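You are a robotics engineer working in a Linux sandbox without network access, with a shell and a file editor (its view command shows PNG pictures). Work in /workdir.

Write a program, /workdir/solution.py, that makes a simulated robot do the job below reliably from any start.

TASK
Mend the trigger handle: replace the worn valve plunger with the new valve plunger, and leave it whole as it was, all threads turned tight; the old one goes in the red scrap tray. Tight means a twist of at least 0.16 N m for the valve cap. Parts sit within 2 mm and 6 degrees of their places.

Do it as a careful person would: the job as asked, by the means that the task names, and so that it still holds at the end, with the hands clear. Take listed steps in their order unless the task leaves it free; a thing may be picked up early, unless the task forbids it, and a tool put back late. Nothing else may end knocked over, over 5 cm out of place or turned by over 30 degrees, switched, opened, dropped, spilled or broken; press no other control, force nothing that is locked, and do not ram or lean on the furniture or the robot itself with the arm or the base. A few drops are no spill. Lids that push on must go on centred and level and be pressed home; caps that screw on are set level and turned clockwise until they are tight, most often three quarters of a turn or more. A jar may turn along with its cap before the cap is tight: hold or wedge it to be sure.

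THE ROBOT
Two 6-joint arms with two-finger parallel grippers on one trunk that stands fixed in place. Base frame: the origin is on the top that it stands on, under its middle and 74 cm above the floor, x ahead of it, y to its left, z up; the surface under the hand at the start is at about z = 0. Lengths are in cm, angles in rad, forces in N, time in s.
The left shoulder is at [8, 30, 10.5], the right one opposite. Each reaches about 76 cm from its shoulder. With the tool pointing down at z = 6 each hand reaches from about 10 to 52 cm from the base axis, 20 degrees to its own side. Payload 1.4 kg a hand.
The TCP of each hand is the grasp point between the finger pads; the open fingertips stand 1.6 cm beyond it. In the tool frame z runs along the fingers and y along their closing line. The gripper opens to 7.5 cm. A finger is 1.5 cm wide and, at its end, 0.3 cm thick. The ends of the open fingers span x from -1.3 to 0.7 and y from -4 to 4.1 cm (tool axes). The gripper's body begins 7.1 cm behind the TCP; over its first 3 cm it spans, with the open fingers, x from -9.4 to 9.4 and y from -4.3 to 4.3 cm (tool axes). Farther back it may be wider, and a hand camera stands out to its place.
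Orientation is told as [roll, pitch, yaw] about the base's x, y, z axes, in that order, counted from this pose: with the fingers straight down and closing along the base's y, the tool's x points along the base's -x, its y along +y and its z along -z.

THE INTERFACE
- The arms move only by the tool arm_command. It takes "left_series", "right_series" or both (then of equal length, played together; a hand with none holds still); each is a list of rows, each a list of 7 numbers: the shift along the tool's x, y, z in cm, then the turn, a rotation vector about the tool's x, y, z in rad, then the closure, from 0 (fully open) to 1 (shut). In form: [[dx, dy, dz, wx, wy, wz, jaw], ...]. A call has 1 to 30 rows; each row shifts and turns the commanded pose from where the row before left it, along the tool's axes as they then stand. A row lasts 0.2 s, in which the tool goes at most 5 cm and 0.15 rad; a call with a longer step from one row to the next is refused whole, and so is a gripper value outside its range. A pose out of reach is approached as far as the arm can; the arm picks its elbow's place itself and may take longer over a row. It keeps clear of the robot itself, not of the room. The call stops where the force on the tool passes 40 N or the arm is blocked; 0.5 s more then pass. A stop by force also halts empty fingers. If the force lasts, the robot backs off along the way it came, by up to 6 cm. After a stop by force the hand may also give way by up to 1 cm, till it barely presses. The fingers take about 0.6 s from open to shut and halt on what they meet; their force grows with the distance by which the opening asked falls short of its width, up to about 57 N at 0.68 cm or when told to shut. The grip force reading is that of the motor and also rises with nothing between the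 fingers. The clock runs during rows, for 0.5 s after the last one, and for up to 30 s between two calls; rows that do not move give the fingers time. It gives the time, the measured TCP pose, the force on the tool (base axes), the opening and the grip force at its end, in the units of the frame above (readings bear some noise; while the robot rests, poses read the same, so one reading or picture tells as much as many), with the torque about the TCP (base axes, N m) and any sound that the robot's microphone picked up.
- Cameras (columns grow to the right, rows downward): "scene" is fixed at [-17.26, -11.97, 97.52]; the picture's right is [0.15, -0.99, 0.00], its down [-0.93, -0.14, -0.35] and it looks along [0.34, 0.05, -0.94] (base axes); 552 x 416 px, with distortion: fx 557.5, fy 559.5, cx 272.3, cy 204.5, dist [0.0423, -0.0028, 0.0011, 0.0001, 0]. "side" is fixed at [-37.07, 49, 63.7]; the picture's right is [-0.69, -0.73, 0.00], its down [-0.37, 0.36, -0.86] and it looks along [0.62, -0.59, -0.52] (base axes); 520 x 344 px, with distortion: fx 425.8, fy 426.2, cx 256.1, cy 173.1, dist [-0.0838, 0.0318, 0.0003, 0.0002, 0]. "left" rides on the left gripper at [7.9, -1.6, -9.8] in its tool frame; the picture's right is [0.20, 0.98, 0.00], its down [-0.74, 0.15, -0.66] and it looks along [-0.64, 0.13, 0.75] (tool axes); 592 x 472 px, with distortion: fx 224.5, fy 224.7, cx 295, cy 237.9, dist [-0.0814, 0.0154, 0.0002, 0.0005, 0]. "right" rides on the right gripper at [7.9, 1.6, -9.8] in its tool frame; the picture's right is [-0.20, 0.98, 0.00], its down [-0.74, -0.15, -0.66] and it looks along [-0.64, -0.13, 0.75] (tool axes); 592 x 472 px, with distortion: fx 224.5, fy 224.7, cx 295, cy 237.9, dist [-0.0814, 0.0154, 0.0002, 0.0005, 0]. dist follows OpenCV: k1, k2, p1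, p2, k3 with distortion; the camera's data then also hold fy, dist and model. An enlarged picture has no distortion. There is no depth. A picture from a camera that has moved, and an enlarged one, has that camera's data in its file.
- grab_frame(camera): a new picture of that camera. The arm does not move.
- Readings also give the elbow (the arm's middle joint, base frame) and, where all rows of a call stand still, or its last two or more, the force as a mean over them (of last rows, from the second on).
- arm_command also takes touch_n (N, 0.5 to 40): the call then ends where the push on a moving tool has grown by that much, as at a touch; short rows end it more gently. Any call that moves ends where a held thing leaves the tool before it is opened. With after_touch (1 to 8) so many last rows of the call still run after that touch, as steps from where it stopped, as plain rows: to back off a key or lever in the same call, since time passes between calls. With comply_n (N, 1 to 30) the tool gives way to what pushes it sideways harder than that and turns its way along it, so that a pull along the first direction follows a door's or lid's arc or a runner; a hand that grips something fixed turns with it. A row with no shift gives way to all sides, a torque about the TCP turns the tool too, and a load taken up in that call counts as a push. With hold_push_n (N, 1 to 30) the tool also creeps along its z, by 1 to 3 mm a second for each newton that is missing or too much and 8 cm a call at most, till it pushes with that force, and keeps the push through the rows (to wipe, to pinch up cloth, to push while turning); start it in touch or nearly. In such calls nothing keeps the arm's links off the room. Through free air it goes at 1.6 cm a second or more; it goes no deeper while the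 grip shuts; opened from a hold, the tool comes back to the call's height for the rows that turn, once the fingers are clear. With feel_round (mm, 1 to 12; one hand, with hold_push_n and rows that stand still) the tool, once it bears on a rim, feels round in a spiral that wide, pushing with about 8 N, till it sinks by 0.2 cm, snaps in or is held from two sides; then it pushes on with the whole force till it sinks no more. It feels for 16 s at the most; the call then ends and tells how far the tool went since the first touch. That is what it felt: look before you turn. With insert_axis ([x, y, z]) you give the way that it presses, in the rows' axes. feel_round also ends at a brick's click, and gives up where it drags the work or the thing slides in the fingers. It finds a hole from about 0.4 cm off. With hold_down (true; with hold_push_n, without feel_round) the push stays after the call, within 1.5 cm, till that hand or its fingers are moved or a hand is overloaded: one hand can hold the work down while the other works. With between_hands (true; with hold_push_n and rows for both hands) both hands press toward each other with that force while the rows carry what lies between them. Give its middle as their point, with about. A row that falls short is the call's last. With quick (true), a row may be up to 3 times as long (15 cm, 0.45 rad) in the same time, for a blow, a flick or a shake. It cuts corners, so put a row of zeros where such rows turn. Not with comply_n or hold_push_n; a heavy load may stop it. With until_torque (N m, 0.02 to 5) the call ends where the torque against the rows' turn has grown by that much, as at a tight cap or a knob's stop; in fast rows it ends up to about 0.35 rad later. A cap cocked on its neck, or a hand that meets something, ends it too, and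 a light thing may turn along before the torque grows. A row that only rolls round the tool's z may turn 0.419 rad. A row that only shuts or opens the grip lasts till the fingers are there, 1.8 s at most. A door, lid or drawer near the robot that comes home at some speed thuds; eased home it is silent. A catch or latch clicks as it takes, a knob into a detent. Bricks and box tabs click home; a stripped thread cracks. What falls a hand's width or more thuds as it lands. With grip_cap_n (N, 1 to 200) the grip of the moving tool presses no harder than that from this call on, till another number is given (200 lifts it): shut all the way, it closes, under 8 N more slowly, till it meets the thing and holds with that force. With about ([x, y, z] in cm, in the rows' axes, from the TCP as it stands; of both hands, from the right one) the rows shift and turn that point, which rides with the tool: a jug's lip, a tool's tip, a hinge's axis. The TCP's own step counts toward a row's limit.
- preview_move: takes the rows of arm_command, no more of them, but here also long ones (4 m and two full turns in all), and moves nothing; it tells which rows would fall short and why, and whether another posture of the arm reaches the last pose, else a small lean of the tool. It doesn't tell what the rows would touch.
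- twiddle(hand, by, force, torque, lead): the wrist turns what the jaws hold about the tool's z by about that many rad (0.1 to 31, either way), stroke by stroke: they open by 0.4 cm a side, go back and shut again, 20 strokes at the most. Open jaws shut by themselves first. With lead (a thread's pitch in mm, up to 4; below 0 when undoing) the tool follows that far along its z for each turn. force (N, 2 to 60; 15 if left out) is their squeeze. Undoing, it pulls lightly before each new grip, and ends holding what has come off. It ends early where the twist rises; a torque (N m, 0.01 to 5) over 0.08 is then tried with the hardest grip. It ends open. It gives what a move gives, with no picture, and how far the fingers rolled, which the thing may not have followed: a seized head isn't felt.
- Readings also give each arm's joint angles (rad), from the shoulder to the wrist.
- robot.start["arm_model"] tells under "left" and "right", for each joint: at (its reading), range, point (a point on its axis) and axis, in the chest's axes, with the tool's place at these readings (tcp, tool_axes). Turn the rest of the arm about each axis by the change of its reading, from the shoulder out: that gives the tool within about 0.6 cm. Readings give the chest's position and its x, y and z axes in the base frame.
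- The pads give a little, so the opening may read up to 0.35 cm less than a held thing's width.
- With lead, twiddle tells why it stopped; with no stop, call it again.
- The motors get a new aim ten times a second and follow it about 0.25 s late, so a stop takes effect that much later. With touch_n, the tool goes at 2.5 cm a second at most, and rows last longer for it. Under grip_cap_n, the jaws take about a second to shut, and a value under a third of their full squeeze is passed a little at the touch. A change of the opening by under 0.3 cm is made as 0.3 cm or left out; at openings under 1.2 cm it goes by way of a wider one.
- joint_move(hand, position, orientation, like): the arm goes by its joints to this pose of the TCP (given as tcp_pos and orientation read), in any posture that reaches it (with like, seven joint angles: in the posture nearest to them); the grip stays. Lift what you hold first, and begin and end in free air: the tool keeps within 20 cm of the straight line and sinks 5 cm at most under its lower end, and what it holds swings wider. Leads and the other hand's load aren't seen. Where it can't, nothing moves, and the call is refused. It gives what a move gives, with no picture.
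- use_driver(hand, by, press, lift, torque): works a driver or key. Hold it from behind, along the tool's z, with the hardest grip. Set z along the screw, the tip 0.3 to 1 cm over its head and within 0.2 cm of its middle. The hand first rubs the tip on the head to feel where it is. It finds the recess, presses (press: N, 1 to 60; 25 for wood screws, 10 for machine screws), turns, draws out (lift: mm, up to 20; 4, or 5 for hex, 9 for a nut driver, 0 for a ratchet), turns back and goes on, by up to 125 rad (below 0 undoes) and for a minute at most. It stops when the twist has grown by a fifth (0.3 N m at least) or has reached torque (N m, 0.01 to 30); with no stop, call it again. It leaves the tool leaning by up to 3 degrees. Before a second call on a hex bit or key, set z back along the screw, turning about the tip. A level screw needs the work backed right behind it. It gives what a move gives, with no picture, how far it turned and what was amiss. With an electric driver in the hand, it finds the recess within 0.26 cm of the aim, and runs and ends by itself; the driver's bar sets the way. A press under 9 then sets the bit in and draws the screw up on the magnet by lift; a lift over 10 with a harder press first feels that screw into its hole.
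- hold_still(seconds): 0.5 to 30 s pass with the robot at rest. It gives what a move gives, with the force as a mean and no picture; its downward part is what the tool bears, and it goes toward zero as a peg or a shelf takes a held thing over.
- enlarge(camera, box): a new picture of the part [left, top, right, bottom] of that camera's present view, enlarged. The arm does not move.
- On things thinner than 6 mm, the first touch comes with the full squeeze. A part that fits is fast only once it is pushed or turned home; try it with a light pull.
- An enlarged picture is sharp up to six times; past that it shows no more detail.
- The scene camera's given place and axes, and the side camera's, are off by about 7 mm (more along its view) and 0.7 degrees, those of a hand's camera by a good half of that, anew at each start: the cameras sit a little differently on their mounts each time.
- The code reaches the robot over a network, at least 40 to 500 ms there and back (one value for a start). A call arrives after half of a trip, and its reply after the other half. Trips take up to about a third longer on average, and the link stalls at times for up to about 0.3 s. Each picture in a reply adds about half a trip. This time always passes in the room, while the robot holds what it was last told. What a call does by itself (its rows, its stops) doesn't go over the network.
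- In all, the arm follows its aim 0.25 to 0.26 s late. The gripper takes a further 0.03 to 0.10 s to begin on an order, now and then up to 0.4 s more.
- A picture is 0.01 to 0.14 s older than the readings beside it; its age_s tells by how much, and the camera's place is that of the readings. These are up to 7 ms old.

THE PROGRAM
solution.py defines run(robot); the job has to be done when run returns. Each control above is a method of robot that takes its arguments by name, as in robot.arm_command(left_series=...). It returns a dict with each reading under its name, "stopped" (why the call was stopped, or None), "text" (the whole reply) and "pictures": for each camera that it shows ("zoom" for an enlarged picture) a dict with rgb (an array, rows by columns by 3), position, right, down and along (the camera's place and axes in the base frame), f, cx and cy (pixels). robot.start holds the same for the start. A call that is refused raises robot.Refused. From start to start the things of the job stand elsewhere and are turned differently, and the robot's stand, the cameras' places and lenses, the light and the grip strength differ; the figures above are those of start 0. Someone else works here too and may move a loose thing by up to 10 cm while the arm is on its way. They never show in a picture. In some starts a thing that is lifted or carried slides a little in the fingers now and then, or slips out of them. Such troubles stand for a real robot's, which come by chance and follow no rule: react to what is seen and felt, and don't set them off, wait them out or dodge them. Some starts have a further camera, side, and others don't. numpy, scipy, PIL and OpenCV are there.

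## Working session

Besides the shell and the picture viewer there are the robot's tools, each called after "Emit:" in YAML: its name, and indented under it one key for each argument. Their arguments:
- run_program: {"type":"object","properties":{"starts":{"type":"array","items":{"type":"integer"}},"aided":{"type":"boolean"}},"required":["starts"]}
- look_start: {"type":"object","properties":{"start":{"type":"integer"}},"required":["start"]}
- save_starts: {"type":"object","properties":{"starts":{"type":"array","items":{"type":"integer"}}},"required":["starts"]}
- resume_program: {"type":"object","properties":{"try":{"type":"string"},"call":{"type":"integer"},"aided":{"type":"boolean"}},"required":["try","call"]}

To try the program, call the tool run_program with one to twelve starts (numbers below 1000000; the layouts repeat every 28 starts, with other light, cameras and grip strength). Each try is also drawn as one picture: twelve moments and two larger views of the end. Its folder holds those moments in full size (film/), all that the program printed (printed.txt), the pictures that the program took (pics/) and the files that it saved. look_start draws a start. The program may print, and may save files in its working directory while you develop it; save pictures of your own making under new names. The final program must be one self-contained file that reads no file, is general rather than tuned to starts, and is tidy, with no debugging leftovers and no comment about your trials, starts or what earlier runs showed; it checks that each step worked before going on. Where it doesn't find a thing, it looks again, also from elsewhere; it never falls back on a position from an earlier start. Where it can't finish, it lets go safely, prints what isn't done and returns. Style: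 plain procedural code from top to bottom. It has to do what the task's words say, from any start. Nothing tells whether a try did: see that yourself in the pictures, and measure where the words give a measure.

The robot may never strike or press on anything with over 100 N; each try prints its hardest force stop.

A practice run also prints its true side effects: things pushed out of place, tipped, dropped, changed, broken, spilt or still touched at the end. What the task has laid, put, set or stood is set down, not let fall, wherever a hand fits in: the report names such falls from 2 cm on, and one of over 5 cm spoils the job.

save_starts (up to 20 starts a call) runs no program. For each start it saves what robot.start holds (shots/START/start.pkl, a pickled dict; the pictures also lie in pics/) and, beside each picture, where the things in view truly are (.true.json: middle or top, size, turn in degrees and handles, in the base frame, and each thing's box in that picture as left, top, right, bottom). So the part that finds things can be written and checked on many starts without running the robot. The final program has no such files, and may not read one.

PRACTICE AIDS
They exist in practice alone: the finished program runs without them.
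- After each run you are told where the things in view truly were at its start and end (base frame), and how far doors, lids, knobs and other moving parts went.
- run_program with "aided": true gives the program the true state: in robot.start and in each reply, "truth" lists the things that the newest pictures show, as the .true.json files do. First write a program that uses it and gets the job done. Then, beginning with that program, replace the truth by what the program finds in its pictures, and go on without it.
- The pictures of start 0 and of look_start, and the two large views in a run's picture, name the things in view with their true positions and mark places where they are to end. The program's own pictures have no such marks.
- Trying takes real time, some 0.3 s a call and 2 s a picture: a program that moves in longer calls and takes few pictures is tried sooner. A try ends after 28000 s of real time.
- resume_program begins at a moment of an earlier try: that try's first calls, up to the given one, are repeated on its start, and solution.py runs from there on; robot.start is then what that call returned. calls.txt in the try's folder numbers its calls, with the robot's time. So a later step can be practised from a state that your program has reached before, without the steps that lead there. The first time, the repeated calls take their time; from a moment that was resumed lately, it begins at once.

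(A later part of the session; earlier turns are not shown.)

View /workdir/dev/m.png

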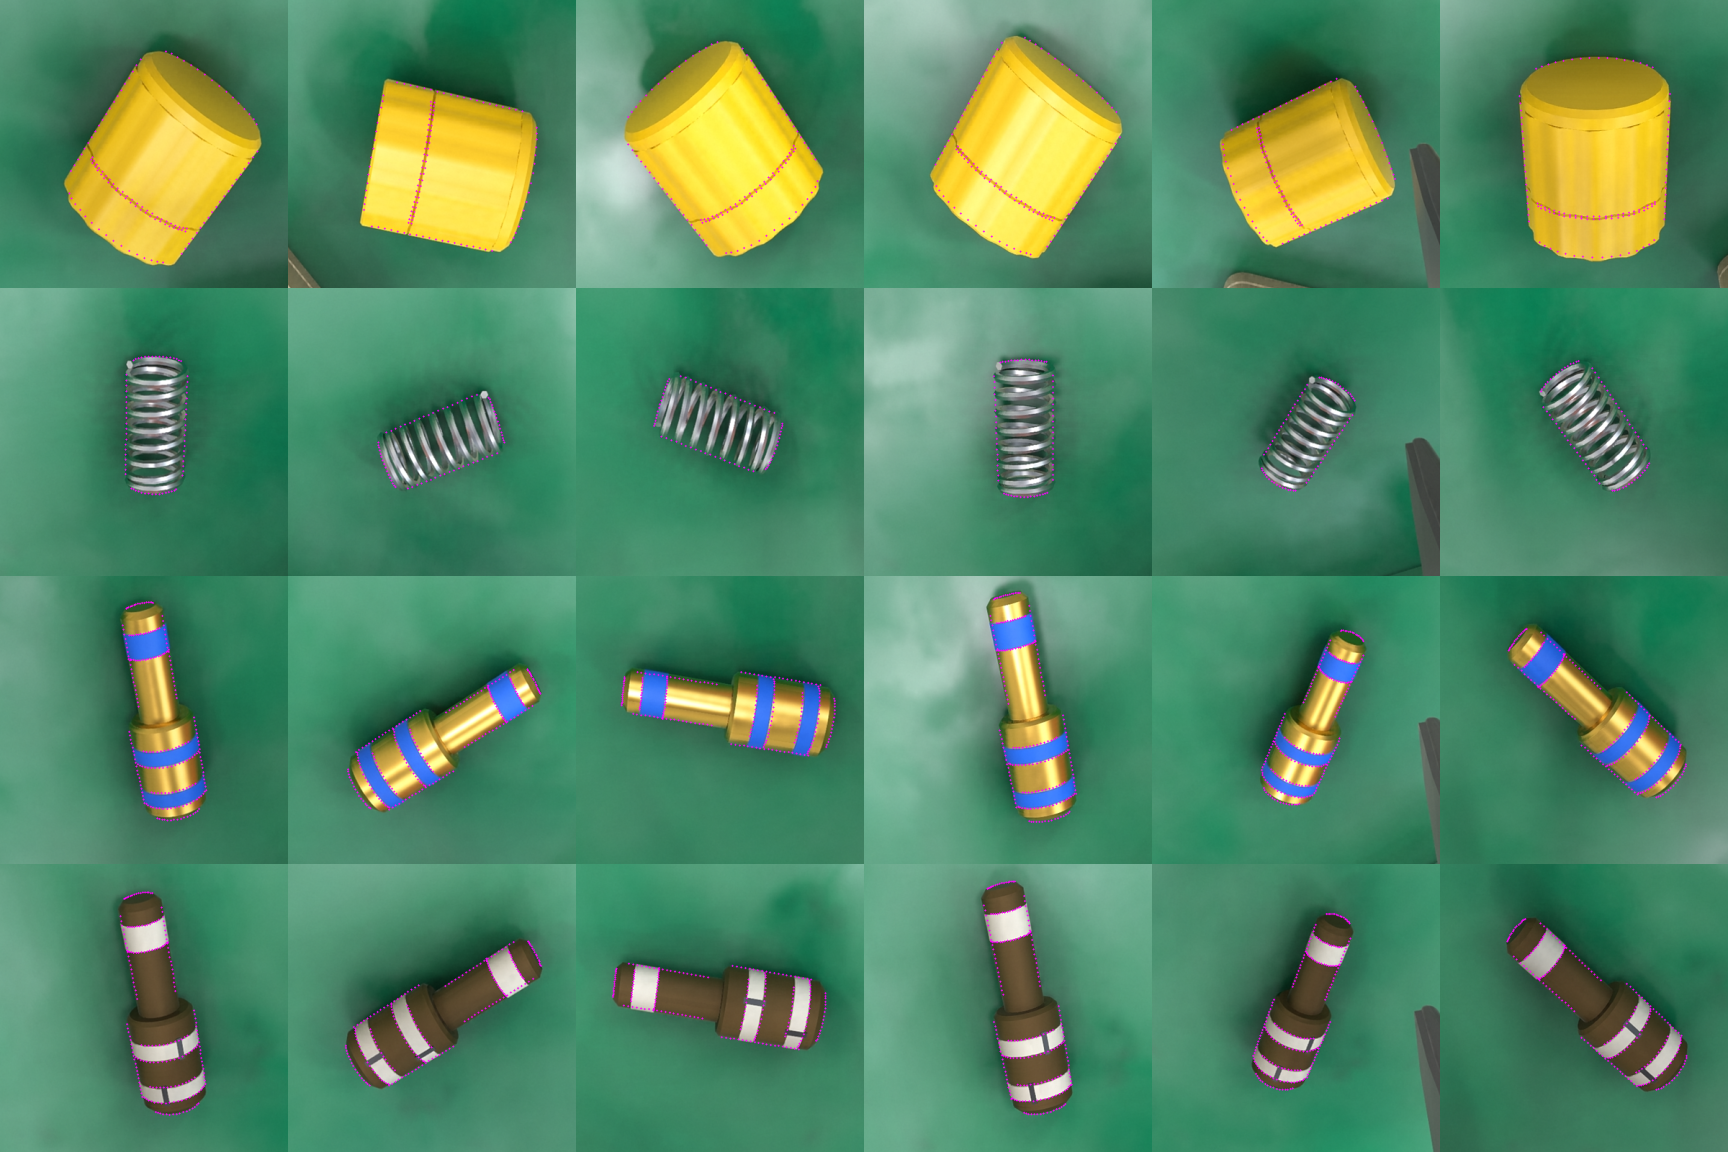

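```bash
cd /workdir; wc -l src/*; cat src/a_base.py src/c_motion.py
```

```text
  281 src/a_base.py
   87 src/b_survey.py
  307 src/c_motion.py
  295 src/d_edges.py
  136 src/e_calib.py
  186 src/f_find.py
  231 src/g_parts.py
  105 src/h_cap.py
   37 src/i_run.py
 1665 total
"""Mend the trigger handle: change the valve plunger and screw the cap down again.

Lengths are in cm and angles in rad. A pose is a 4 x 4 matrix in the base frame; a posture holds the six joint
angles of an arm. The handle's frame lies on the bench under the valve, with x toward the white tube.
"""
from types import SimpleNamespace

import cv2
import numpy as np
from scipy.optimize import least_squares
from scipy.spatial.transform import Rotation

JOINTS = [0, 1, 3, 4, 5, 6]             # the readings that belong to the six real joints
DOWN = np.diag([-1.0, 1.0, -1.0])       # the tool's axes with the fingers straight down
UP = np.array([0.0, 0.0, 1.0])
PAD = np.array([0.0, 0.0, 1.0])         # the middle of the finger pads in the tool frame
NECK = 6.85                             # the height of the valve's mouth

# Each part's size, the height of its foot in the valve, where, how wide and how hard it is gripped,
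# and the turns about its axis at which it looks different.
PLUNGER = SimpleNamespace(radius=0.75, height=4.5, seat=4.0, grip=3.85, width=0.8, force=30, looks=[0])
PARTS = {"cap": SimpleNamespace(radius=1.5, height=3.2, seat=6.6, grip=1.9, width=2.92, force=35,
                                looks=np.radians([0, 10, 20])),
         "spring": SimpleNamespace(radius=0.7, height=2.6, seat=6.2, grip=1.9, width=1.3, force=12,
                                   looks=np.radians(np.arange(0, 360, 36))),
         "new plunger": PLUNGER, "worn plunger": PLUNGER}


class Unfinished(Exception):
    """A step could not be done."""


class Slipped(Unfinished):
    """The part has left the fingers."""


# ---------------------------------------------------------------- geometry

def turn(vector):
    return cv2.Rodrigues(np.asarray(vector, float))[0]


def rotvec(matrix):
    return Rotation.from_matrix(matrix).as_rotvec()


def frame(position, axes=np.eye(3)):
    pose = np.eye(4)
    pose[:3, :3], pose[:3, 3] = axes, position
    return pose


def flat(x, y, yaw):
    return frame([x, y, 0], turn([0, 0, yaw]))


def inverse(pose):
    return frame(-pose[:3, :3].T @ pose[:3, 3], pose[:3, :3].T)


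def carry(pose, points):
    return np.asarray(points, float) @ pose[:3, :3].T + pose[:3, 3]


def nudge(step):
    """The pose of a small step: three shifts, then a rotation vector."""
    return frame(step[:3], turn(step[3:6]))


def step_of(pose):
    return np.r_[pose[:3, 3], rotvec(pose[:3, :3])]


def raised(pose, height):
    return frame(height * UP) @ pose


def orthonormal(matrix):
    u, _, vt = np.linalg.svd(np.array(matrix, float))
    return u @ vt


def unit(vectors):
    return vectors / np.linalg.norm(vectors, axis=-1, keepdims=True)


def lattice(*axes):
    return np.stack(np.meshgrid(*axes, indexing="ij"), -1).reshape(-1, len(axes)).astype(float)


def ramp(value, low, high):
    return np.clip((value - low) / (high - low), 0, 1)


def wrap(angle):
    return (angle + np.pi) % (2 * np.pi) - np.pi


# ---------------------------------------------------------------- the arms' kinematics and bulk

def make_chain(zero, points, axes, tool):
    """An arm's joint axes and tool as they stand at the posture called zero."""
    return SimpleNamespace(zero=zero, points=points, axes=axes, tool=tool,
                           cross=np.array([np.cross(np.eye(3), axis) for axis in axes]))


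def make_arm(start, hand):
    """An arm has two chains: one that gives its readings, and one, to be calibrated, that gives its true place."""
    model = start["arm_model"][hand]
    chest = frame(start["chest position"], orthonormal(start["chest axes"]).T)
    axes = np.array(model["axis"])[JOINTS] @ chest[:3, :3].T
    chain = make_chain(np.array(model["at"])[JOINTS], carry(chest, np.array(model["point"])[JOINTS]),
                       unit(axes),
                       chest @ frame(model["tcp"], orthonormal(model["tool_axes"]).T))
    arm = SimpleNamespace(hand=hand, read=chain, true=chain, limits=np.array(model["range"])[JOINTS],
                          heading=np.zeros(6), jaw=0.0, held=None, hold=None,
                          band=np.outer([-1, 1], [0.008, 0.015, 0.017, 0.013, 0.009, 0.013]))
    take_readings(arm, start)
    arm.command = arm.tcp
    arm.camera = inverse(arm.tcp) @ make_view(start["pictures"][hand]).pose
    return arm


def take_readings(arm, reply):
    axes = Rotation.from_euler("xyz", reply[arm.hand + "_orientation"]).as_matrix() @ DOWN
    arm.tcp = frame(reply[arm.hand + "_tcp_pos"], axes)
    arm.reading = {key: reply[arm.hand + name] for key, name in
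                   (("position", "_tcp_pos"), ("orientation", "_orientation"), ("like", "_joint angles"))}
    arm.angles = solve(arm.read, arm.tcp, np.array(reply[arm.hand + "_joint angles"])[JOINTS])[0]
    arm.gap = reply[arm.hand + "_finger_gap"]
    arm.force = np.array(reply[arm.hand + "_wrist_force"])
    arm.torque = np.array(reply[arm.hand + "_torque"])


def links(chain, postures):
    """How far each of the six links has moved from where the chain has it, for one posture or many."""
    angle = (np.asarray(postures) - chain.zero)[..., None, None]
    moves = np.zeros(angle.shape[:-2] + (4, 4))
    moves[..., :3, :3] = np.eye(3) + np.sin(angle) * chain.cross + (1 - np.cos(angle)) * (chain.cross @ chain.cross)
    moves[..., :3, 3] = chain.points - (moves[..., :3, :3] @ chain.points[..., None])[..., 0]
    moves[..., 3, 3] = 1
    for i in range(1, 6):
        moves[..., i, :, :] = moves[..., i - 1, :, :] @ moves[..., i, :, :]
    return moves


def tool_pose(chain, posture):
    return links(chain, posture)[..., 5, :, :] @ chain.tool


def solve(chain, pose, posture):
    """The posture near the given one that has the tool at the pose, and whether there is one."""
    posture = np.array(posture, float)
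    for _ in range(40):
        moves = links(chain, posture)
        now = moves[5] @ chain.tool
        error = np.r_[pose[:3, 3] - now[:3, 3], 20 * cv2.Rodrigues(pose[:3, :3] @ now[:3, :3].T)[0].ravel()]
        if np.linalg.norm(error) < 1e-3:
            break
        axes = (moves[:, :3, :3] @ chain.axes[..., None])[..., 0]
        points = (moves[:, :3, :3] @ chain.points[..., None])[..., 0] + moves[:, :3, 3]
        jacobian = np.c_[np.cross(axes, now[:3, 3] - points), 20 * axes].T
        change = np.linalg.solve(jacobian.T @ jacobian + 0.05 * np.eye(6), jacobian.T @ error)
        posture += change * min(1, 0.4 / np.abs(change).max())
    return posture, np.linalg.norm(error) < 0.02


def gripper_spheres(arm, gap):
    """Spheres (x, y, z, radius) in the tool frame that cover the gripper and its camera."""
    spheres = [(-4.4, 0, -11, 3.4), (-4.4, 0, -16, 3.4), (2, 0, -11.3, 1.2),
               (7.9, 1.6 if arm.hand == "right" else -1.6, -10, 1.9)]
    spheres += [(x, y, -7.3, 1.6) for x in (-8, -4.4, -0.8) for y in (-4, 0, 4)]
    for rise, back in ((0.3, -0.4), (1.6, -1), (3.2, -2.4), (4.8, -4.2), (6.8, -8.4)):
        half = 0.2 + 0.15 * rise
        for x in np.linspace(0.5 - half, back, 2 + int(-back / 2)):
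            spheres += [(x, side * (gap / 2 + half), 1.6 - rise, half + 0.1) for side in (-1, 1)]
    return np.array(spheres)


# Where these are among the spheres of an arm.
SHOULDER, UPPER_ARM, HAND, FINGERS = slice(0, 3), slice(2, 10), slice(19, None), slice(32, None)


def arm_spheres(arm, postures, gap):
    """Centres (posture, sphere, xyz) and radii of spheres that cover the arm and, last, what it holds."""
    chain = arm.true
    shoulder, elbow, wrist, swivel = chain.points[1:5]
    top = elbow + 5.8 * np.cross(wrist - elbow, chain.axes[2]) / np.linalg.norm(wrist - elbow)
    hand = gripper_spheres(arm, gap)
    if arm.held:
        part = PARTS[arm.held]
        axis = carry(arm.hold, lattice([0], [0], np.linspace(part.radius, part.height - part.radius, 3)))
        hand = np.vstack([hand, np.c_[axis, [part.radius] * 3]])
    groups = [(1, [(*shoulder + side * chain.axes[1], 2) for side in (-3.5, 3.5)]),
              (1, [(*shoulder + t * (elbow - shoulder), 3.4) for t in np.linspace(0, 0.85, 7)] + [(*elbow, 5)]),
              (2, [(*top + t * (wrist - top), 3.6) for t in np.linspace(0, 1, 7)] + [(*top, 5)]),
              (3, [(*swivel + 1.8 * np.sign(chain.axes[4] @ (swivel - wrist)) * chain.axes[4], 3.8)]),
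              (5, np.c_[carry(chain.tool, hand[:, :3]), hand[:, 3]])]
    link = np.concatenate([[i] * len(group) for i, group in groups])
    spheres = np.vstack([group for _, group in groups])
    moves = links(chain, np.atleast_2d(postures))[:, link]
    return (moves[..., :3, :3] @ spheres[:, :3, None])[..., 0] + moves[..., :3, 3], spheres[:, 3]


# ---------------------------------------------------------------- pictures

def make_view(picture):
    """A picture with its camera's pose (x right, y down, z along) and lens."""
    axes = orthonormal([picture["right"], picture["down"], picture["along"]]).T
    lens = np.array([[picture["f"], 0, picture["cx"]], [0, picture.get("fy", picture["f"]), picture["cy"]], [0, 0, 1]])
    return SimpleNamespace(rgb=picture["rgb"], pose=frame(picture["position"], axes), lens=lens,
                           dist=np.array(picture.get("dist", np.zeros(5)), float), maps=None, robot=None, grip=None,
                           specks={})


def to_pixels(view, local):
    """Pixels of points in the camera's frame; those behind the camera or far aside land off the picture."""
    depth = np.maximum(local[..., 2], 1e-3)
    x, y = local[..., 0] / depth, local[..., 1] / depth
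    k1, k2, p1, p2, k3 = view.dist
    r2 = np.minimum(x * x + y * y, 5)
    gain = 1 + r2 * (k1 + r2 * (k2 + r2 * k3))
    x, y = x * gain + p2 * r2 + 2 * x * (p1 * y + p2 * x), y * gain + p1 * r2 + 2 * y * (p1 * y + p2 * x)
    pixels = np.stack([view.lens[0, 0] * x + view.lens[0, 2], view.lens[1, 1] * y + view.lens[1, 2]], -1)
    return np.where((r2 < 5)[..., None], pixels, -1e3)


def project(view, points):
    return to_pixels(view, carry(inverse(view.pose), points))


def on_level(view, pixels, height):
    """Where the rays of these pixels meet a level plane."""
    plain = cv2.undistortPointsIter(np.array(pixels, float).reshape(-1, 1, 2), view.lens, view.dist, None, None,
                                    (cv2.TERM_CRITERIA_COUNT, 20, 0)).reshape(-1, 2)
    rays = np.c_[plain, np.ones(len(plain))] @ view.pose[:3, :3].T
    return view.pose[:3, 3] + rays * ((height - view.pose[2, 3]) / np.minimum(rays[:, 2], -1e-3))[:, None]


def pixel_index(view, pixels):
    """Row and column of each pixel, and whether it lies in the picture."""
    size = np.array(view.rgb.shape[1::-1])
    index = np.clip(np.rint(pixels), 0, size - 1).astype(int)
    return index[..., 1], index[..., 0], ((pixels > 0) & (pixels < size - 1)).all(-1)


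GREEN, WHITE, ORANGE, YELLOW, RED, BLUE, DARK = range(7)


def colour_maps(view):
    """How well each pixel agrees with each of the named colours, from 0 to 1."""
    if view.maps is None:
        rgb = cv2.GaussianBlur(view.rgb.astype(np.float32), (0, 0), 0.6)
        hue, saturation, value = np.moveaxis(cv2.cvtColor(rgb, cv2.COLOR_RGB2HSV), 2, 0)

        def tone(middle, width, least):
            near = ramp(width - np.abs((hue - middle + 180) % 360 - 180), -2, 2)
            return near * ramp(saturation, 0.75 * least, 1.25 * least) * ramp(value, 25, 45)

        green = tone(150, 28, 0.15)
        bench = np.median(value[green > 0.5]) if (green > 0.5).mean() > 0.02 else 100
        white = ramp(-saturation, -0.22, -0.14) * ramp(value, 0.8 * bench, 1.15 * bench)
        dark = ramp(-saturation, -0.35, -0.25) * ramp(-value, -1.0 * bench, -0.7 * bench)
        view.maps = np.stack([green, white, tone(20, 10, 0.35), tone(48, 13, 0.45), tone(0, 10, 0.42),
                              tone(218, 24, 0.42), dark], -1).astype(np.float32)
    return view.maps


def robot_depth(view, arms):
    """For each pixel, how far off the nearest part of an arm is."""
    depth = np.full(view.rgb.shape[:2], 1e3, np.float32)
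    spheres = [arm_spheres(arm, arm.angles, arm.gap) for arm in arms]
    local = carry(inverse(view.pose), np.vstack([centres[0] for centres, _ in spheres]))
    radii = np.concatenate([radii for _, radii in spheres])
    for i in np.argsort(-local[:, 2]):
        if local[i, 2] > radii[i] + 2:
            centre = np.clip(to_pixels(view, local[i]), -9e3, 9e3).astype(int)
            size = int(view.lens[0, 0] * (radii[i] + 0.4 + 0.005 * local[i, 2]) / local[i, 2])
            cv2.circle(depth, tuple(centre.tolist()), size, float(local[i, 2] - radii[i]), -1)
    return depth


# ---------------------------------------------------------------- keeping clear

LOW = 4.5           # things on the bench that are not looked for are no higher than this
LEAST_BEND = 0.75   # with a straighter elbow, friction reads as a great force on the tool


def box(pose, low, high):
    low, high = np.array(low, float), np.array(high, float)
    return inverse(pose @ frame((low + high) / 2)), (high - low) / 2


def valve_top(job):
    return max([NECK] + [PARTS[name].seat + PARTS[name].height for name in job.stack])


def obstacles(job):
    """For each thing: how far to keep off it, and boxes that cover it."""
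    foot = [box(flat(0, 0, yaw), [-5, -2.2, 0], [5, 2.2, 4.2]) for yaw in (0, 1.05, 2.1)]
    found = {"foot": (1.5, foot), "post": (5, [box(np.eye(4), [-3, -3, 0], [3, 3, 11]),
                                               box(frame(11 * UP, turn([0, -0.35, 0])), [-2, -2, 0], [2, 2, 80])])}
    for name, pose in job.places.items():
        if name == "handle":
            found[name] = 1.5, [box(pose, [-17.9, -3, 0], [12.2, 3, 1]), box(pose, [-17.3, -1.6, 0], [13.2, 1.6, 6.1]),
                                *(box(pose, [x - 0.8, -2.5, 0], [x + 0.8, 2.5, 6.1]) for x in CLAMPS)]
            found["valve"] = 1.5, [box(pose, [-1.4, -1.4, 0], [1.4, 1.4, valve_top(job)])]
        elif name == "leaflet":
            face = pose @ frame([0, -9.65, 0], turn([-0.518, 0, 0]))
            found[name] = 5, [box(face, [-20, 0, 0], [20, 0.6, 29.5]), box(pose, [-21, -9.65, 0], [21, 9.65, 0.6]),
                              box(pose, [-10, -1, 0], [10, 9, 15])]
        elif name == "tray":
            found[name] = 1.5, [box(pose, [x - a, y - b, 0], [x + a, y + b, 3]) for x, y, a, b in
                                ((-6.8, 0, 0.2, 5), (6.8, 0, 0.2, 5), (0, -4.8, 7, 0.2), (0, 4.8, 7, 0.2))]
        else:
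            radius, height = PARTS[name].radius, PARTS[name].height
            found[name] = 2.5, [box(pose, [-radius, -radius, 0], [radius, radius, height])]
    return found


def box_distance(boxes, points):
    gaps = np.array([np.abs(carry(into, points)) - half for into, half in boxes])
    return (np.linalg.norm(np.maximum(gaps, 0), axis=-1) + np.minimum(gaps.max(-1), 0)).min(0)


def crowding(job, postures, floor=LOW, ignore=(), gap=None):
    """For each posture: a cost that grows as the arm nears things, and its least distance from them.

    Only the fingers and their load may go below the height of low things, down to the floor.
    """
    arm, other = job.arm, job.other
    centres, radii = arm_spheres(arm, postures, arm.gap if gap is None else gap)
    if arm.held in ignore:
        centres, radii = centres[:, :-3], radii[:-3]
    rooms = [(margin, box_distance(boxes, centres) - radii)
             for name, (margin, boxes) in obstacles(job).items() if name not in ignore]
    heights = centres[..., 2] - radii
    rooms += [(0.5, heights[:, HAND.start:FINGERS.start] - LOW), (0.5, heights[:, FINGERS] - floor)]
    stand = [box(flat(*arm.true.points[0, :2], 0), [-3.5, -3.5, 0], [3.5, 3.5, 12])]
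    rooms.append((1.5, box_distance(stand, centres[:, HAND]) - radii[HAND]))
    apart = np.linalg.norm(centres[:, HAND, None] - centres[:, None, :UPPER_ARM.stop], axis=-1) - radii[HAND, None]
    rooms += [(1.5, (apart[..., UPPER_ARM] - radii[UPPER_ARM]).min(-1)), (1.2, apart[..., SHOULDER].min(-1) - 5.9)]
    far, far_radii = arm_spheres(other, other.angles, other.gap)
    far, far_radii = far[0, far_radii > 1.5], far_radii[far_radii > 1.5]
    big = radii > 1.5
    rooms.append((8, (np.linalg.norm(centres[:, big, None] - far, axis=-1) - far_radii).min(-1) - radii[big]))
    cost = sum((np.maximum(1 - room / margin, 0) ** 2).sum(1) for margin, room in rooms)
    return cost, np.min([room.min(1) for _, room in rooms], 0)


def bearing(arm, point):
    x, y = point[:2] - arm.true.points[0, :2]
    return np.arctan2(y, x)


def aimed(arm, point, roll=0.0, lean=0.0):
    """The tool at a point, rolled from the arm's own bearing, its fingers leaning outward from straight down."""
    return frame(point, turn([0, 0, bearing(arm, point)]) @ turn([0, -lean, 0]) @ turn([0, 0, roll]) @ DOWN)


def reach(arm, pose, seed=None):
    """The posture that has the tool at the pose, or None where the joints cannot take it."""
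    if seed is None:
        seed = [bearing(arm, pose[:3, 3]) * arm.true.axes[0, 2], 0.3, 1.4, 1.0, 1.57, 0]
    posture, solved = solve(arm.true, pose, seed)
    posture[5] = wrap(posture[5])
    room = np.minimum(posture - arm.limits[:, 0], arm.limits[:, 1] - posture)
    within = (room > [0.05, 0.05, 0.1, 0.03, 0.05, 0.1]).all() and posture[2] > LEAST_BEND
    return posture if solved and within else None


def leaned(arm, pose, seed=None):
    """The posture for a pose, with the tool leaning outward about its load's foot as far as the wrist needs."""
    about = frame(carry(pose, arm.hold[:3, 3] if arm.held else PAD))
    across = turn([0, 0, bearing(arm, pose[:3, 3])]) @ [0, -1, 0]
    for lean in 0.004 * np.arange(17) ** 2:
        posture = reach(arm, about @ frame([0, 0, 0], turn(lean * across)) @ inverse(about) @ pose, seed)
        if posture is not None:
            return posture
    return None


def through(postures, pace=0.06):
    """Evenly spaced postures along the straight legs between the given ones."""
    legs = [np.linspace(a, b, 2 + int(np.abs((b - a) * [1, 1, 1, 0.5, 0.5, 0.5]).max() / pace))[1:]
            for a, b in zip(postures, postures[1:])]
    return np.vstack(legs)


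def way_points(arm, start, goal):
    """Postures that a way may pass: near its ends, and with the arm drawn in at several bearings and rolls."""
    near = [leaned(arm, raised(tool_pose(arm.true, end), lift), end) for end in (start, goal) for lift in (2, 4, 7)]
    near += [end + [swing, 0, 0, 0, 0, 0] for end in (start, goal) for swing in (-0.3, -0.15, 0.15, 0.3)]
    drawn = [reach(arm, aimed(arm, arm.true.points[0] * [1, 1, 0] + [radius, 0, height], 0, lean))
             for radius, height, lean in ((15, 15, 0.1), (20, 20, 0.3), (28, 15, 0.1), (26, 25, 0.5), (36, 20, 0.4))]
    swings = [(start[0] + goal[0]) / 2] + [end[0] + swing for end in (start, goal) for swing in (-0.3, 0, 0.3)]
    return np.array([posture for posture in near if posture is not None]
                    + [[swing, *posture[1:5], roll] for posture in drawn if posture is not None
                       for swing in swings for roll in (start[5], goal[5], -1.4, 0, 1.4)])


def plan(job, goal):
    """The least crowded way from the present posture to the goal, by up to two way points; None if all are blocked."""
    start, blocked = job.arm.angles, 1000
    ends_cost, ends_room = crowding(job, [start, goal])
    least = min(ends_room.min(), 0.5) - 0.7

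    def rate(legs):
        steps = [through(leg) for leg in legs]
        cost, room = crowding(job, np.vstack(steps))
        cost = 0.03 + np.maximum(cost - ends_cost.max(), 0) + blocked * (room < least)
        return np.add.reduceat(cost, np.cumsum([0] + [len(leg) for leg in steps[:-1]]))

    ways = [(rate([[start, goal]])[0], [])]
    if ways[0][0] > 0.03 * len(through([start, goal])) + 0.05:
        points = way_points(job.arm, start, goal)
        out, back = rate([[start, point] for point in points]), rate([[point, goal] for point in points])
        pairs = [(first, last) for first in np.argsort(out)[:16] for last in np.argsort(back)[:16]]
        between = rate([points[[first, last]] for first, last in pairs])
        ways += [(cost, [point]) for cost, point in zip(out + back, points)]
        ways += [(out[first] + cost + back[last], points[[first, last]]) for cost, (first, last) in zip(between, pairs)]
    cost, points = min(ways, key=lambda way: way[0])
    return through([start, *points, goal], 0.1) if cost < blocked else None


# ---------------------------------------------------------------- moving

PLAY = np.array([-0.0026, 0, 0, 0, 0, 0])       # how far a link stays behind its motor, by its last way of turning
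MOST_SLACK = np.array([0.04, 0.11, 0.09, 0.05, 0.04, 0.045])


def tool_now(arm):
    return tool_pose(arm.true, arm.angles + PLAY * arm.heading)


def slack_of(arm):
    """How far each joint's command lies beyond its reading."""
    return solve(arm.read, arm.command, arm.angles)[0] - arm.angles


def note(job, reply):
    arm, before = job.arm, job.arm.angles
    take_readings(arm, reply)
    arm.heading = np.where(np.abs(arm.angles - before) > 0.002, np.sign(arm.angles - before), arm.heading)
    stopped = bool(reply["stopped"]) or "commanded pose is now" in reply["text"]
    if stopped:
        arm.command = arm.tcp
    if arm.held and arm.gap < 0.5 * PARTS[arm.held].width:
        name, arm.held = arm.held, None
        raise Slipped(f"the {name} slipped out of the fingers")
    return not stopped


def send(job, commands, rest=1, **options):
    """Command these joint readings in turn; False where the call was stopped."""
    arm, rows = job.arm, []
    for posture in commands:
        goal = tool_pose(arm.read, np.clip(posture, arm.limits[:, 0] + 0.005, arm.limits[:, 1] - 0.005))
        step = step_of(inverse(arm.command) @ goal)
        for left in range(1 + int(max(np.linalg.norm(step[:3]) / 4, np.linalg.norm(step[3:]) / 0.145)), 0, -1):
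            step = step_of(inverse(arm.command) @ goal) / left
            row = np.r_[np.round(step[:3], 2), np.round(step[3:], 3)]
            arm.command = arm.command @ nudge(row)
            rows.append([*row.tolist(), arm.jaw])
    rows += [[0, 0, 0, 0, 0, 0, arm.jaw]] * rest
    for first in range(0, len(rows), 30):
        if not note(job, job.robot.arm_command(**{arm.hand + "_series": rows[first:first + 30]}, **options)):
            return False
    return True


def learn_slack(job, last_way):
    """A joint that has just run freely rests at one edge of its slack.

    More slack than a joint can have means that the robot has shifted the command; that is then set anew.
    """
    arm, slack = job.arm, slack_of(job.arm)
    if (np.abs(slack) > MOST_SLACK).any():
        note(job, job.robot.joint_move(hand=arm.hand, **arm.reading))
        arm.command = arm.tcp
        return
    for joint in np.flatnonzero(last_way):
        edge = int(last_way[joint] > 0)
        miss = np.clip(slack[joint] - arm.band[edge, joint], -0.02, 0.02)
        arm.band[edge, joint] += 0.7 * miss
        arm.band[1 - edge, joint] -= 0.35 * miss
    middle, half = arm.band.mean(0), np.clip((arm.band[1] - arm.band[0]) / 2, 0.003, 0.035)
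    arm.band = np.array([middle - half, middle + half])


def follow(job, postures, free=True, **options):
    """Run through postures, each command leading its joint by the slack that it has to take up."""
    arm = job.arm
    angles, slack, commands = arm.angles, np.clip(slack_of(arm), *arm.band), []
    for posture in postures:
        change = posture - angles
        slack = np.clip(slack + 8 * change, *arm.band)
        angles = angles + change
        commands.append(angles + slack)
    done = send(job, commands, **options)
    if done and free:
        learn_slack(job, np.sign(change) * (np.abs(change) > 0.006))
    return done


def settle(job, pose, within=0.06, tries=6):
    """Bring the tool to the pose by small corrections of single joints; tells how far off it stays."""
    arm = job.arm
    goal = leaned(arm, pose, arm.angles)
    if goal is None:
        return np.inf
    pose = tool_pose(arm.true, goal)
    for _ in range(tries):
        off = step_of(inverse(pose) @ tool_now(arm))
        if np.linalg.norm(off[:3] * [1, 1, 0.5]) < within and np.linalg.norm(off[3:]) < 0.12 * within:
            break
        before, slack = arm.angles, slack_of(arm)
        error = goal - PLAY * arm.heading - arm.angles
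        moving = np.abs(error) > within * np.array([0.018, 0.022, 0.022, 0.03, 0.03, 0.1])
        ahead = np.where(error > 0, np.maximum(arm.band[1], slack), np.minimum(arm.band[0], slack))
        resting = (slack + arm.band.mean(0)) / 2
        if not send(job, [arm.angles + np.where(moving, error + np.clip(ahead, -0.06, 0.06), resting)]):
            break
        learn_slack(job, np.sign(error) * moving * (np.sign(error) * (arm.angles - before) > 0.001))
    return np.linalg.norm(tool_now(arm)[:3, 3] - pose[:3, 3])


def straight(job, pose, pace=0.6, free=True, **options):
    """Take the tool along a straight line to the pose."""
    arm = job.arm
    start, postures = tool_now(arm), [arm.angles]
    step = step_of(inverse(start) @ pose)
    count = 1 + int(max(np.linalg.norm(step[:3]) / pace, np.linalg.norm(step[3:]) / 0.12))
    for i in range(1, count + 1):
        posture = leaned(arm, start @ nudge(step * i / count), postures[-1])
        if posture is not None:
            postures.append(posture)
    return len(postures) > 1 and follow(job, postures[1:], free, **options)


def rise(job, height):
    """Take the tool straight up till its fingertips, and what it holds, are at a height."""
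    arm = job.arm
    for _ in range(4):
        now = tool_now(arm)
        lowest = min(carry(now, [0, 0, 1.6])[2], (now @ arm.hold)[2, 3] if arm.held else np.inf)
        if lowest > height - 0.5:
            return
        straight(job, raised(now, height - lowest))


def edge_away(job):
    """Take the tool a little way toward where the arm has the most room."""
    arm = job.arm
    near = [leaned(arm, frame(shift) @ tool_now(arm), arm.angles) for shift in lattice([-4, 0, 4], [-4, 0, 4], [0, 2])]
    ways = [through([arm.angles, posture], 0.03) for posture in near if posture is not None]
    if ways:
        follow(job, min(ways, key=lambda way: crowding(job, way)[0].mean()))


def travel(job, goal):
    """Go to a posture through free air; a stop on the way is followed by a new plan."""
    for _ in range(0 if goal is None else 6):
        rise(job, LOW)
        way = plan(job, goal)
        if way is None:
            edge_away(job)
        elif follow(job, way) or np.abs(job.arm.angles - goal).max() < 0.04:
            return
    raise Unfinished("the arm found no free way")


def hover(job, tool, lift):
    """Go to where the tool stands so high over a pose."""
    travel(job, leaned(job.arm, raised(tool, lift), leaned(job.arm, tool)))


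def set_jaw(job, gap, force=None):
    """Open the fingers to a gap, or with a force shut them on what lies between."""
    arm = job.arm
    arm.jaw = round(float(np.clip(1 - gap / 7.5, 0, 1)), 3)
    send(job, [], 2, **({"grip_cap_n": force} if force else {}))


def relax(job):
    """Take the push off the joints without moving them."""
    send(job, [job.arm.angles + job.arm.band.mean(0)])
```

```bash
cd /workdir; cat src/g_parts.py src/h_cap.py src/i_run.py
```

```text
# ---------------------------------------------------------------- taking and setting down

CARRY = LOW + 0.8       # the height at which a part's foot crosses the bench


def seat_of(job, name):
    return job.valve + PARTS[name].seat * UP


def lift_of(job, name):
    """How far a part has to rise from its seat to be clear of what stays in the valve."""
    below = [PARTS[other].seat + PARTS[other].height for other in job.stack if other != name]
    return max([NECK + 0.3] + below) + 0.7 - PARTS[name].seat


def valve_stances(job, name, hold):
    return stances(job, hold, seat_of(job, name), lift_of(job, name), ["valve", name])


def choose_grip(job, name):
    """The part's pose and its hold in the hand that leave the arm the most room, there and at the valve."""
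    options = []
    for lean in (0, 0.15, -0.15, 0.3, 0.45, 0.6):
        hold = hold_of(name, lean)
        at_valve = valve_stances(job, name, hold)
        here = at_valve if name in job.stack else stances(job, hold, job.places[name][:3, 3], CARRY, [name])
        if here and at_valve:
            options.append((here[0][0] + at_valve[0][0] + 4 * abs(lean), here[0][1], hold))
            if options[-1][0] < 0.6:
                break
    if not options:
        raise Unfinished(f"the {name} is out of the hand's reach")
    return min(options, key=lambda option: option[0])[1:]


def check_hold(job):
    """See how the part sits in the fingers; False if it cannot be made out."""
    arm = job.arm
    for spread in ([0.2, 0.07, 0.25, 0.01, 0.035], [0.45, 0.07, 0.5, 0.01, 0.15]):
        pose = see_part(job, arm.held, tool_now(arm) @ arm.hold, spread)
        if pose is not None:
            arm.hold = inverse(tool_now(arm)) @ pose
            return True
    return False


def close_on(job, name, pose, lift):
    """Shut the fingers on a part that stands at a pose, and lift it; False if they did not get it."""
    arm, part = job.arm, PARTS[name]
    set_jaw(job, 0, part.force)
    if abs(arm.gap - part.width) > 0.3:
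        set_jaw(job, part.width + 2.2)
        straight(job, raised(tool_now(arm), lift))
        return False
    arm.held, arm.hold = name, inverse(tool_now(arm)) @ pose
    arm.hold[1, 3] = 0
    job.places.pop(name, None)
    job.stack = [other for other in job.stack if other != name]
    straight(job, raised(tool_now(arm), lift), 0.4)
    check_hold(job)
    return True


def take_from_bench(job, name):
    arm, part = job.arm, PARTS[name]
    set_jaw(job, part.width + 2.4)
    for _ in range(6):
        if name not in job.places:
            search(job, name)
        pose, hold = choose_grip(job, name)
        hover(job, pose @ inverse(hold), CARRY)
        for height in (1.2, 0):
            if not sight(job, name):
                rise(job, CARRY)
                fresh_views(job)
                search(job, name)
                break
            if np.linalg.norm(job.places[name][:3, 3] - pose[:3, 3]) > 0.5 + height:
                rise(job, CARRY)
                break
            pose[:3, 3] = job.places[name][:3, 3]
            straight(job, raised(pose @ inverse(hold), height))
        else:
            if settle(job, pose @ inverse(hold), 0.08) < 0.4 and close_on(job, name, pose, CARRY):
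                return
            rise(job, CARRY)
    raise Unfinished(f"the {name} could not be picked up")


def take_from_valve(job, name):
    arm, lift = job.arm, lift_of(job, name)
    set_jaw(job, PARTS[name].width + 2.2)
    for _ in range(3):
        pose, hold = choose_grip(job, name)
        tool = pose @ inverse(hold)
        hover(job, tool, lift)
        straight(job, tool)
        settle(job, tool)
        if close_on(job, name, pose, lift):
            return
    raise Unfinished(f"the {name} could not be drawn out")


def lower(job, tool, start, end, pace=0.3):
    """Feel the way straight down from one height over a pose to another; tells the height at which the tool rests."""
    for height in np.linspace(start, end, 2 + int((start - end) / pace))[1:]:
        straight(job, raised(tool, height), free=False)
        left = tool_now(job.arm)[2, 3] - tool[2, 3]
        if left - height > 0.4:
            break
    return left


def let_go(job, lift):
    """Open the fingers without a jerk, and rise."""
    arm = job.arm
    relax(job)
    width, arm.held = arm.gap, None
    set_jaw(job, width + 2)
    rise(job, carry(tool_now(arm), [0, 0, 1.6])[2] + lift)


def crowded(job, spot):
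    """Whether the hand's camera shows anything but the bench round a spot."""
    view = look(job)
    view.robot = cv2.erode(view.robot, np.ones((21, 21)))
    job.views.append(view)
    row, column, seen = laid_flat(view, 0)
    near = seen & (np.linalg.norm(BENCH - spot, axis=-1) < 3)
    return (colour_maps(view)[row, column, GREEN][near] < 0.2).sum() * CELL ** 2 > 1.0


def park(job, name):
    """Stand the held part on a bare place of the bench."""
    arm, tried = job.arm, []
    for spot in bare_spots(job):
        if len(tried) > 30 or any(np.linalg.norm(spot - other) < 3.5 for other in tried):
            continue
        tried.append(spot)
        ways = stances(job, arm.hold, spot, CARRY, [])
        if not ways or ways[0][0] > 0.3 + 0.1 * len(tried):
            continue
        pose = ways[0][1]
        hover(job, pose @ inverse(arm.hold), CARRY)
        if crowded(job, spot):
            continue
        check_hold(job)
        tool = pose @ inverse(arm.hold)
        straight(job, raised(tool, 0.7))
        settle(job, raised(tool, 0.7), 0.15, 2)
        lower(job, tool, 0.7, -0.7)
        job.places[name] = frame((tool_now(arm) @ arm.hold)[:3, 3])
        let_go(job, CARRY)
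        return
    raise Unfinished(f"there is no bare place for the {name}")


def tray_stance(job):
    """A tool pose that has the held part's foot on the tray's floor, well inside its rim."""
    arm, options = job.arm, []
    for spot in carry(job.places["tray"], lattice([-2.5, 0, 2.5], [-1, 0, 1], [0.4])):
        for roll in (0, -0.5, 0.5, -1, 1):
            tool = frame(spot, turn([0, 0, bearing(arm, spot) + roll])) @ inverse(arm.hold)
            postures = [leaned(arm, raised(tool, lift)) for lift in (0, CARRY)]
            if all(posture is not None for posture in postures):
                pose = tool_pose(arm.true, postures[0])
                lean = np.linalg.norm(rotvec(tool[:3, :3].T @ pose[:3, :3]))
                off_middle = np.linalg.norm(spot - job.places["tray"][:3, 3])
                options.append((crowding(job, postures, 0)[0].sum() + 3 * lean + 0.1 * (off_middle + roll ** 2), pose))
    if not options:
        raise Unfinished("the scrap tray is out of the hand's reach")
    return min(options, key=lambda option: option[0])[1]


def scrap(job, name):
    """Set the held part down in the tray."""
    arm = job.arm
    for _ in range(4):
        tool = tray_stance(job)
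        hover(job, tool, CARRY)
        find_tray(job)
        foot = carry(inverse(job.places["tray"]) @ tool @ arm.hold, [0, 0, 0])
        if (np.abs(foot[:2]) < [4, 2.3]).all():
            straight(job, raised(tool, 1.2))
            lower(job, tool, 1.2, -1.5, 0.4)
            let_go(job, CARRY)
            return
    raise Unfinished("the scrap tray did not stay in its place")


def stir(job, tool, height):
    """Slide the held part round on what it has met, bearing lightly, till it sinks; tells the tool's height."""
    for radius in (0.15, 0.3):
        circle = [frame([radius * np.cos(angle), radius * np.sin(angle), height - 0.45]) @ tool
                  for angle in np.arange(9) * np.pi / 4]
        postures = [leaned(job.arm, pose, job.arm.angles) for pose in [*circle, raised(tool, height - 0.45)]]
        follow(job, [posture for posture in postures if posture is not None], free=False)
        left = lower(job, tool, height - 0.45, height - 0.7)
        if left < height - 0.4:
            break
    return left


def insert(job, name):
    """Lower the held part into its seat in the valve."""
    arm, lift = job.arm, lift_of(job, name)
    for _ in range(4):
        ways = valve_stances(job, name, arm.hold)
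        if not ways:
            raise Unfinished(f"the hand cannot bring the {name} upright to the valve")
        pose = ways[0][1]
        hover(job, pose @ inverse(arm.hold), lift)
        check_hold(job)
        tool = pose @ inverse(arm.hold)
        straight(job, raised(tool, lift - 0.4))
        settle(job, raised(tool, lift - 0.4), 0.05)
        height = lower(job, tool, lift - 0.4, -0.4)
        for _ in range(2):
            if height > 0.35:
                sunk = stir(job, tool, height)
                if sunk > height - 0.4:
                    break
                height = lower(job, tool, sunk, -0.4)
        if height <= 0.35:
            job.stack.append(name)
            let_go(job, lift)
            return
        straight(job, raised(tool, lift))
    raise Unfinished(f"the {name} would not go into its seat")


# ---------------------------------------------------------------- turning the cap

PITCH = 0.2 / (2 * np.pi)       # how far the cap rises for each rad
TIGHT = 0.21                    # the twist in N m, beyond all friction, at which the cap counts as tight
TIGHT_SEAT = 6.0                # the height of the cap's foot when it is screwed home


def on_cap(job, foot, roll):
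    """The tool's pose on the cap, whose foot is at a height."""
    spot = job.valve + foot * UP
    return frame(spot, turn([0, 0, bearing(job.arm, spot) + roll])) @ inverse(hold_of("cap", 0))


def stroke_range(job):
    """The longest run of rolls through which the hand is free to turn the cap."""
    rolls, best, run_of = np.linspace(-1.5, 1.5, 21), [], []
    postures = [reach(job.arm, on_cap(job, TIGHT_SEAT, roll)) for roll in rolls]
    rooms = [-np.inf if posture is None else crowding(job, posture, ignore=["valve"], gap=5)[1][0]
             for posture in postures]
    for roll, room in zip(rolls, rooms):
        run_of = run_of + [roll] if room > np.clip(max(rooms) - 0.9, -1, 0.3) else []
        best = max(best, run_of, key=len)
    if len(best) < 5:
        raise Unfinished("the hand has no room to turn the cap")
    return best[0], best[-1]


def roll_round(job, foot, start, end, lead=0.0, **options):
    """Roll the tool round the valve's axis, rising with the thread if it has a lead."""
    postures = [job.arm.angles]
    for roll in np.linspace(start, end, 2 + int(abs(end - start) / 0.13))[1:]:
        postures.append(leaned(job.arm, on_cap(job, foot + lead * (roll - start), roll), postures[-1]))
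    return follow(job, postures[1:], not lead, **options)


def grip_cap(job, foot, roll, force):
    settle(job, on_cap(job, foot, roll), 0.12, 3)
    set_jaw(job, 0, force)
    if abs(job.arm.gap - PARTS["cap"].width) > 0.35:
        set_jaw(job, 5)
        raise Unfinished("the fingers did not get hold of the cap")


def come_to_cap(job, foot, roll):
    set_jaw(job, 5)
    hover(job, on_cap(job, foot, roll), 2.8)
    straight(job, on_cap(job, foot, roll))


def unscrew(job):
    """Turn the cap back, stroke by stroke, till a light pull lifts it; ends with the cap in the hand."""
    arm, (first, last), cap = job.arm, stroke_range(job), PARTS["cap"]
    turned, foot = 0.0, TIGHT_SEAT
    come_to_cap(job, foot, first)
    while turned < 45:
        grip_cap(job, foot, first, 45 if turned == 0 else cap.force)
        roll_round(job, foot, first, last, PITCH)
        turned += last - first
        foot = min(TIGHT_SEAT + PITCH * turned, cap.seat)
        before = tool_now(arm)
        straight(job, raised(before, 1.0), free=False)
        if tool_now(arm)[2, 3] - before[2, 3] > 0.6 and abs(arm.gap - cap.width) < 0.35:
            arm.held, arm.hold = "cap", hold_of("cap", 0)
            job.stack.remove("cap")
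            straight(job, raised(on_cap(job, cap.seat, last), lift_of(job, "cap")), 0.4)
            check_hold(job)
            return
        straight(job, on_cap(job, foot, last), free=False)
        set_jaw(job, 4.8)
        roll_round(job, foot, last, first)
    raise Unfinished("the cap did not come off")


def twist_now(job, notable):
    """The twist on the tool about the upright; a notable one is read several times."""
    twists = [job.arm.torque[2]]
    while twists[0] > notable and len(twists) < 3:
        send(job, [])
        twists.append(job.arm.torque[2])
    return np.mean(twists)


def screw_down(job):
    """Turn the cap clockwise till it takes clearly more twist than it did while it ran freely."""
    arm, (last, first) = job.arm, stroke_range(job)
    turned, foot, twists = 0.0, PARTS["cap"].seat, [0.12]
    come_to_cap(job, foot, first)
    while turned < 32:
        grip_cap(job, foot, first, 32 if turned < 21 else 45)
        rolls = np.linspace(first, last, 2 + int((first - last) / 0.55))
        for start, end in zip(rolls, rolls[1:]):
            roll_round(job, foot - 0.1, start, end, PITCH)
            turned += start - end
            foot = max(PARTS["cap"].seat - PITCH * turned, TIGHT_SEAT)
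            twists.append(twist_now(job, np.median(twists) + 0.15))
            if twists[-1] > np.median(twists) + TIGHT:
                let_go(job, 3.5)
                return turned
            if arm.gap < 2:
                break
        set_jaw(job, 4.8)
        roll_round(job, foot, end, first)
    raise Unfinished("the cap did not get tight")


# ---------------------------------------------------------------- the job

def make_job(robot):
    start = robot.start
    return SimpleNamespace(robot=robot, arm=make_arm(start, "right"), other=make_arm(start, "left"), places={},
                           stack=["worn plunger", "spring", "cap"], shift=np.eye(4), views=[],
                           cameras=[name for name in ("scene", "side") if name in start["pictures"]])


def mend(job):
    survey(job)
    calibrate(job)
    job.valve = job.places["handle"][:3, 3]
    search(job, "new plunger")
    unscrew(job)
    park(job, "cap")
    take_from_valve(job, "spring")
    park(job, "spring")
    if "tray" not in job.places:
        find_tray(job)
    take_from_valve(job, "worn plunger")
    scrap(job, "worn plunger")
    for name in ("new plunger", "spring", "cap"):
        take_from_bench(job, name)
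        insert(job, name)
    screw_down(job)
    rise(job, 14)


def run(robot):
    job = make_job(robot)
    try:
        mend(job)
    except Unfinished as trouble:
        print("Not done:", trouble)
```

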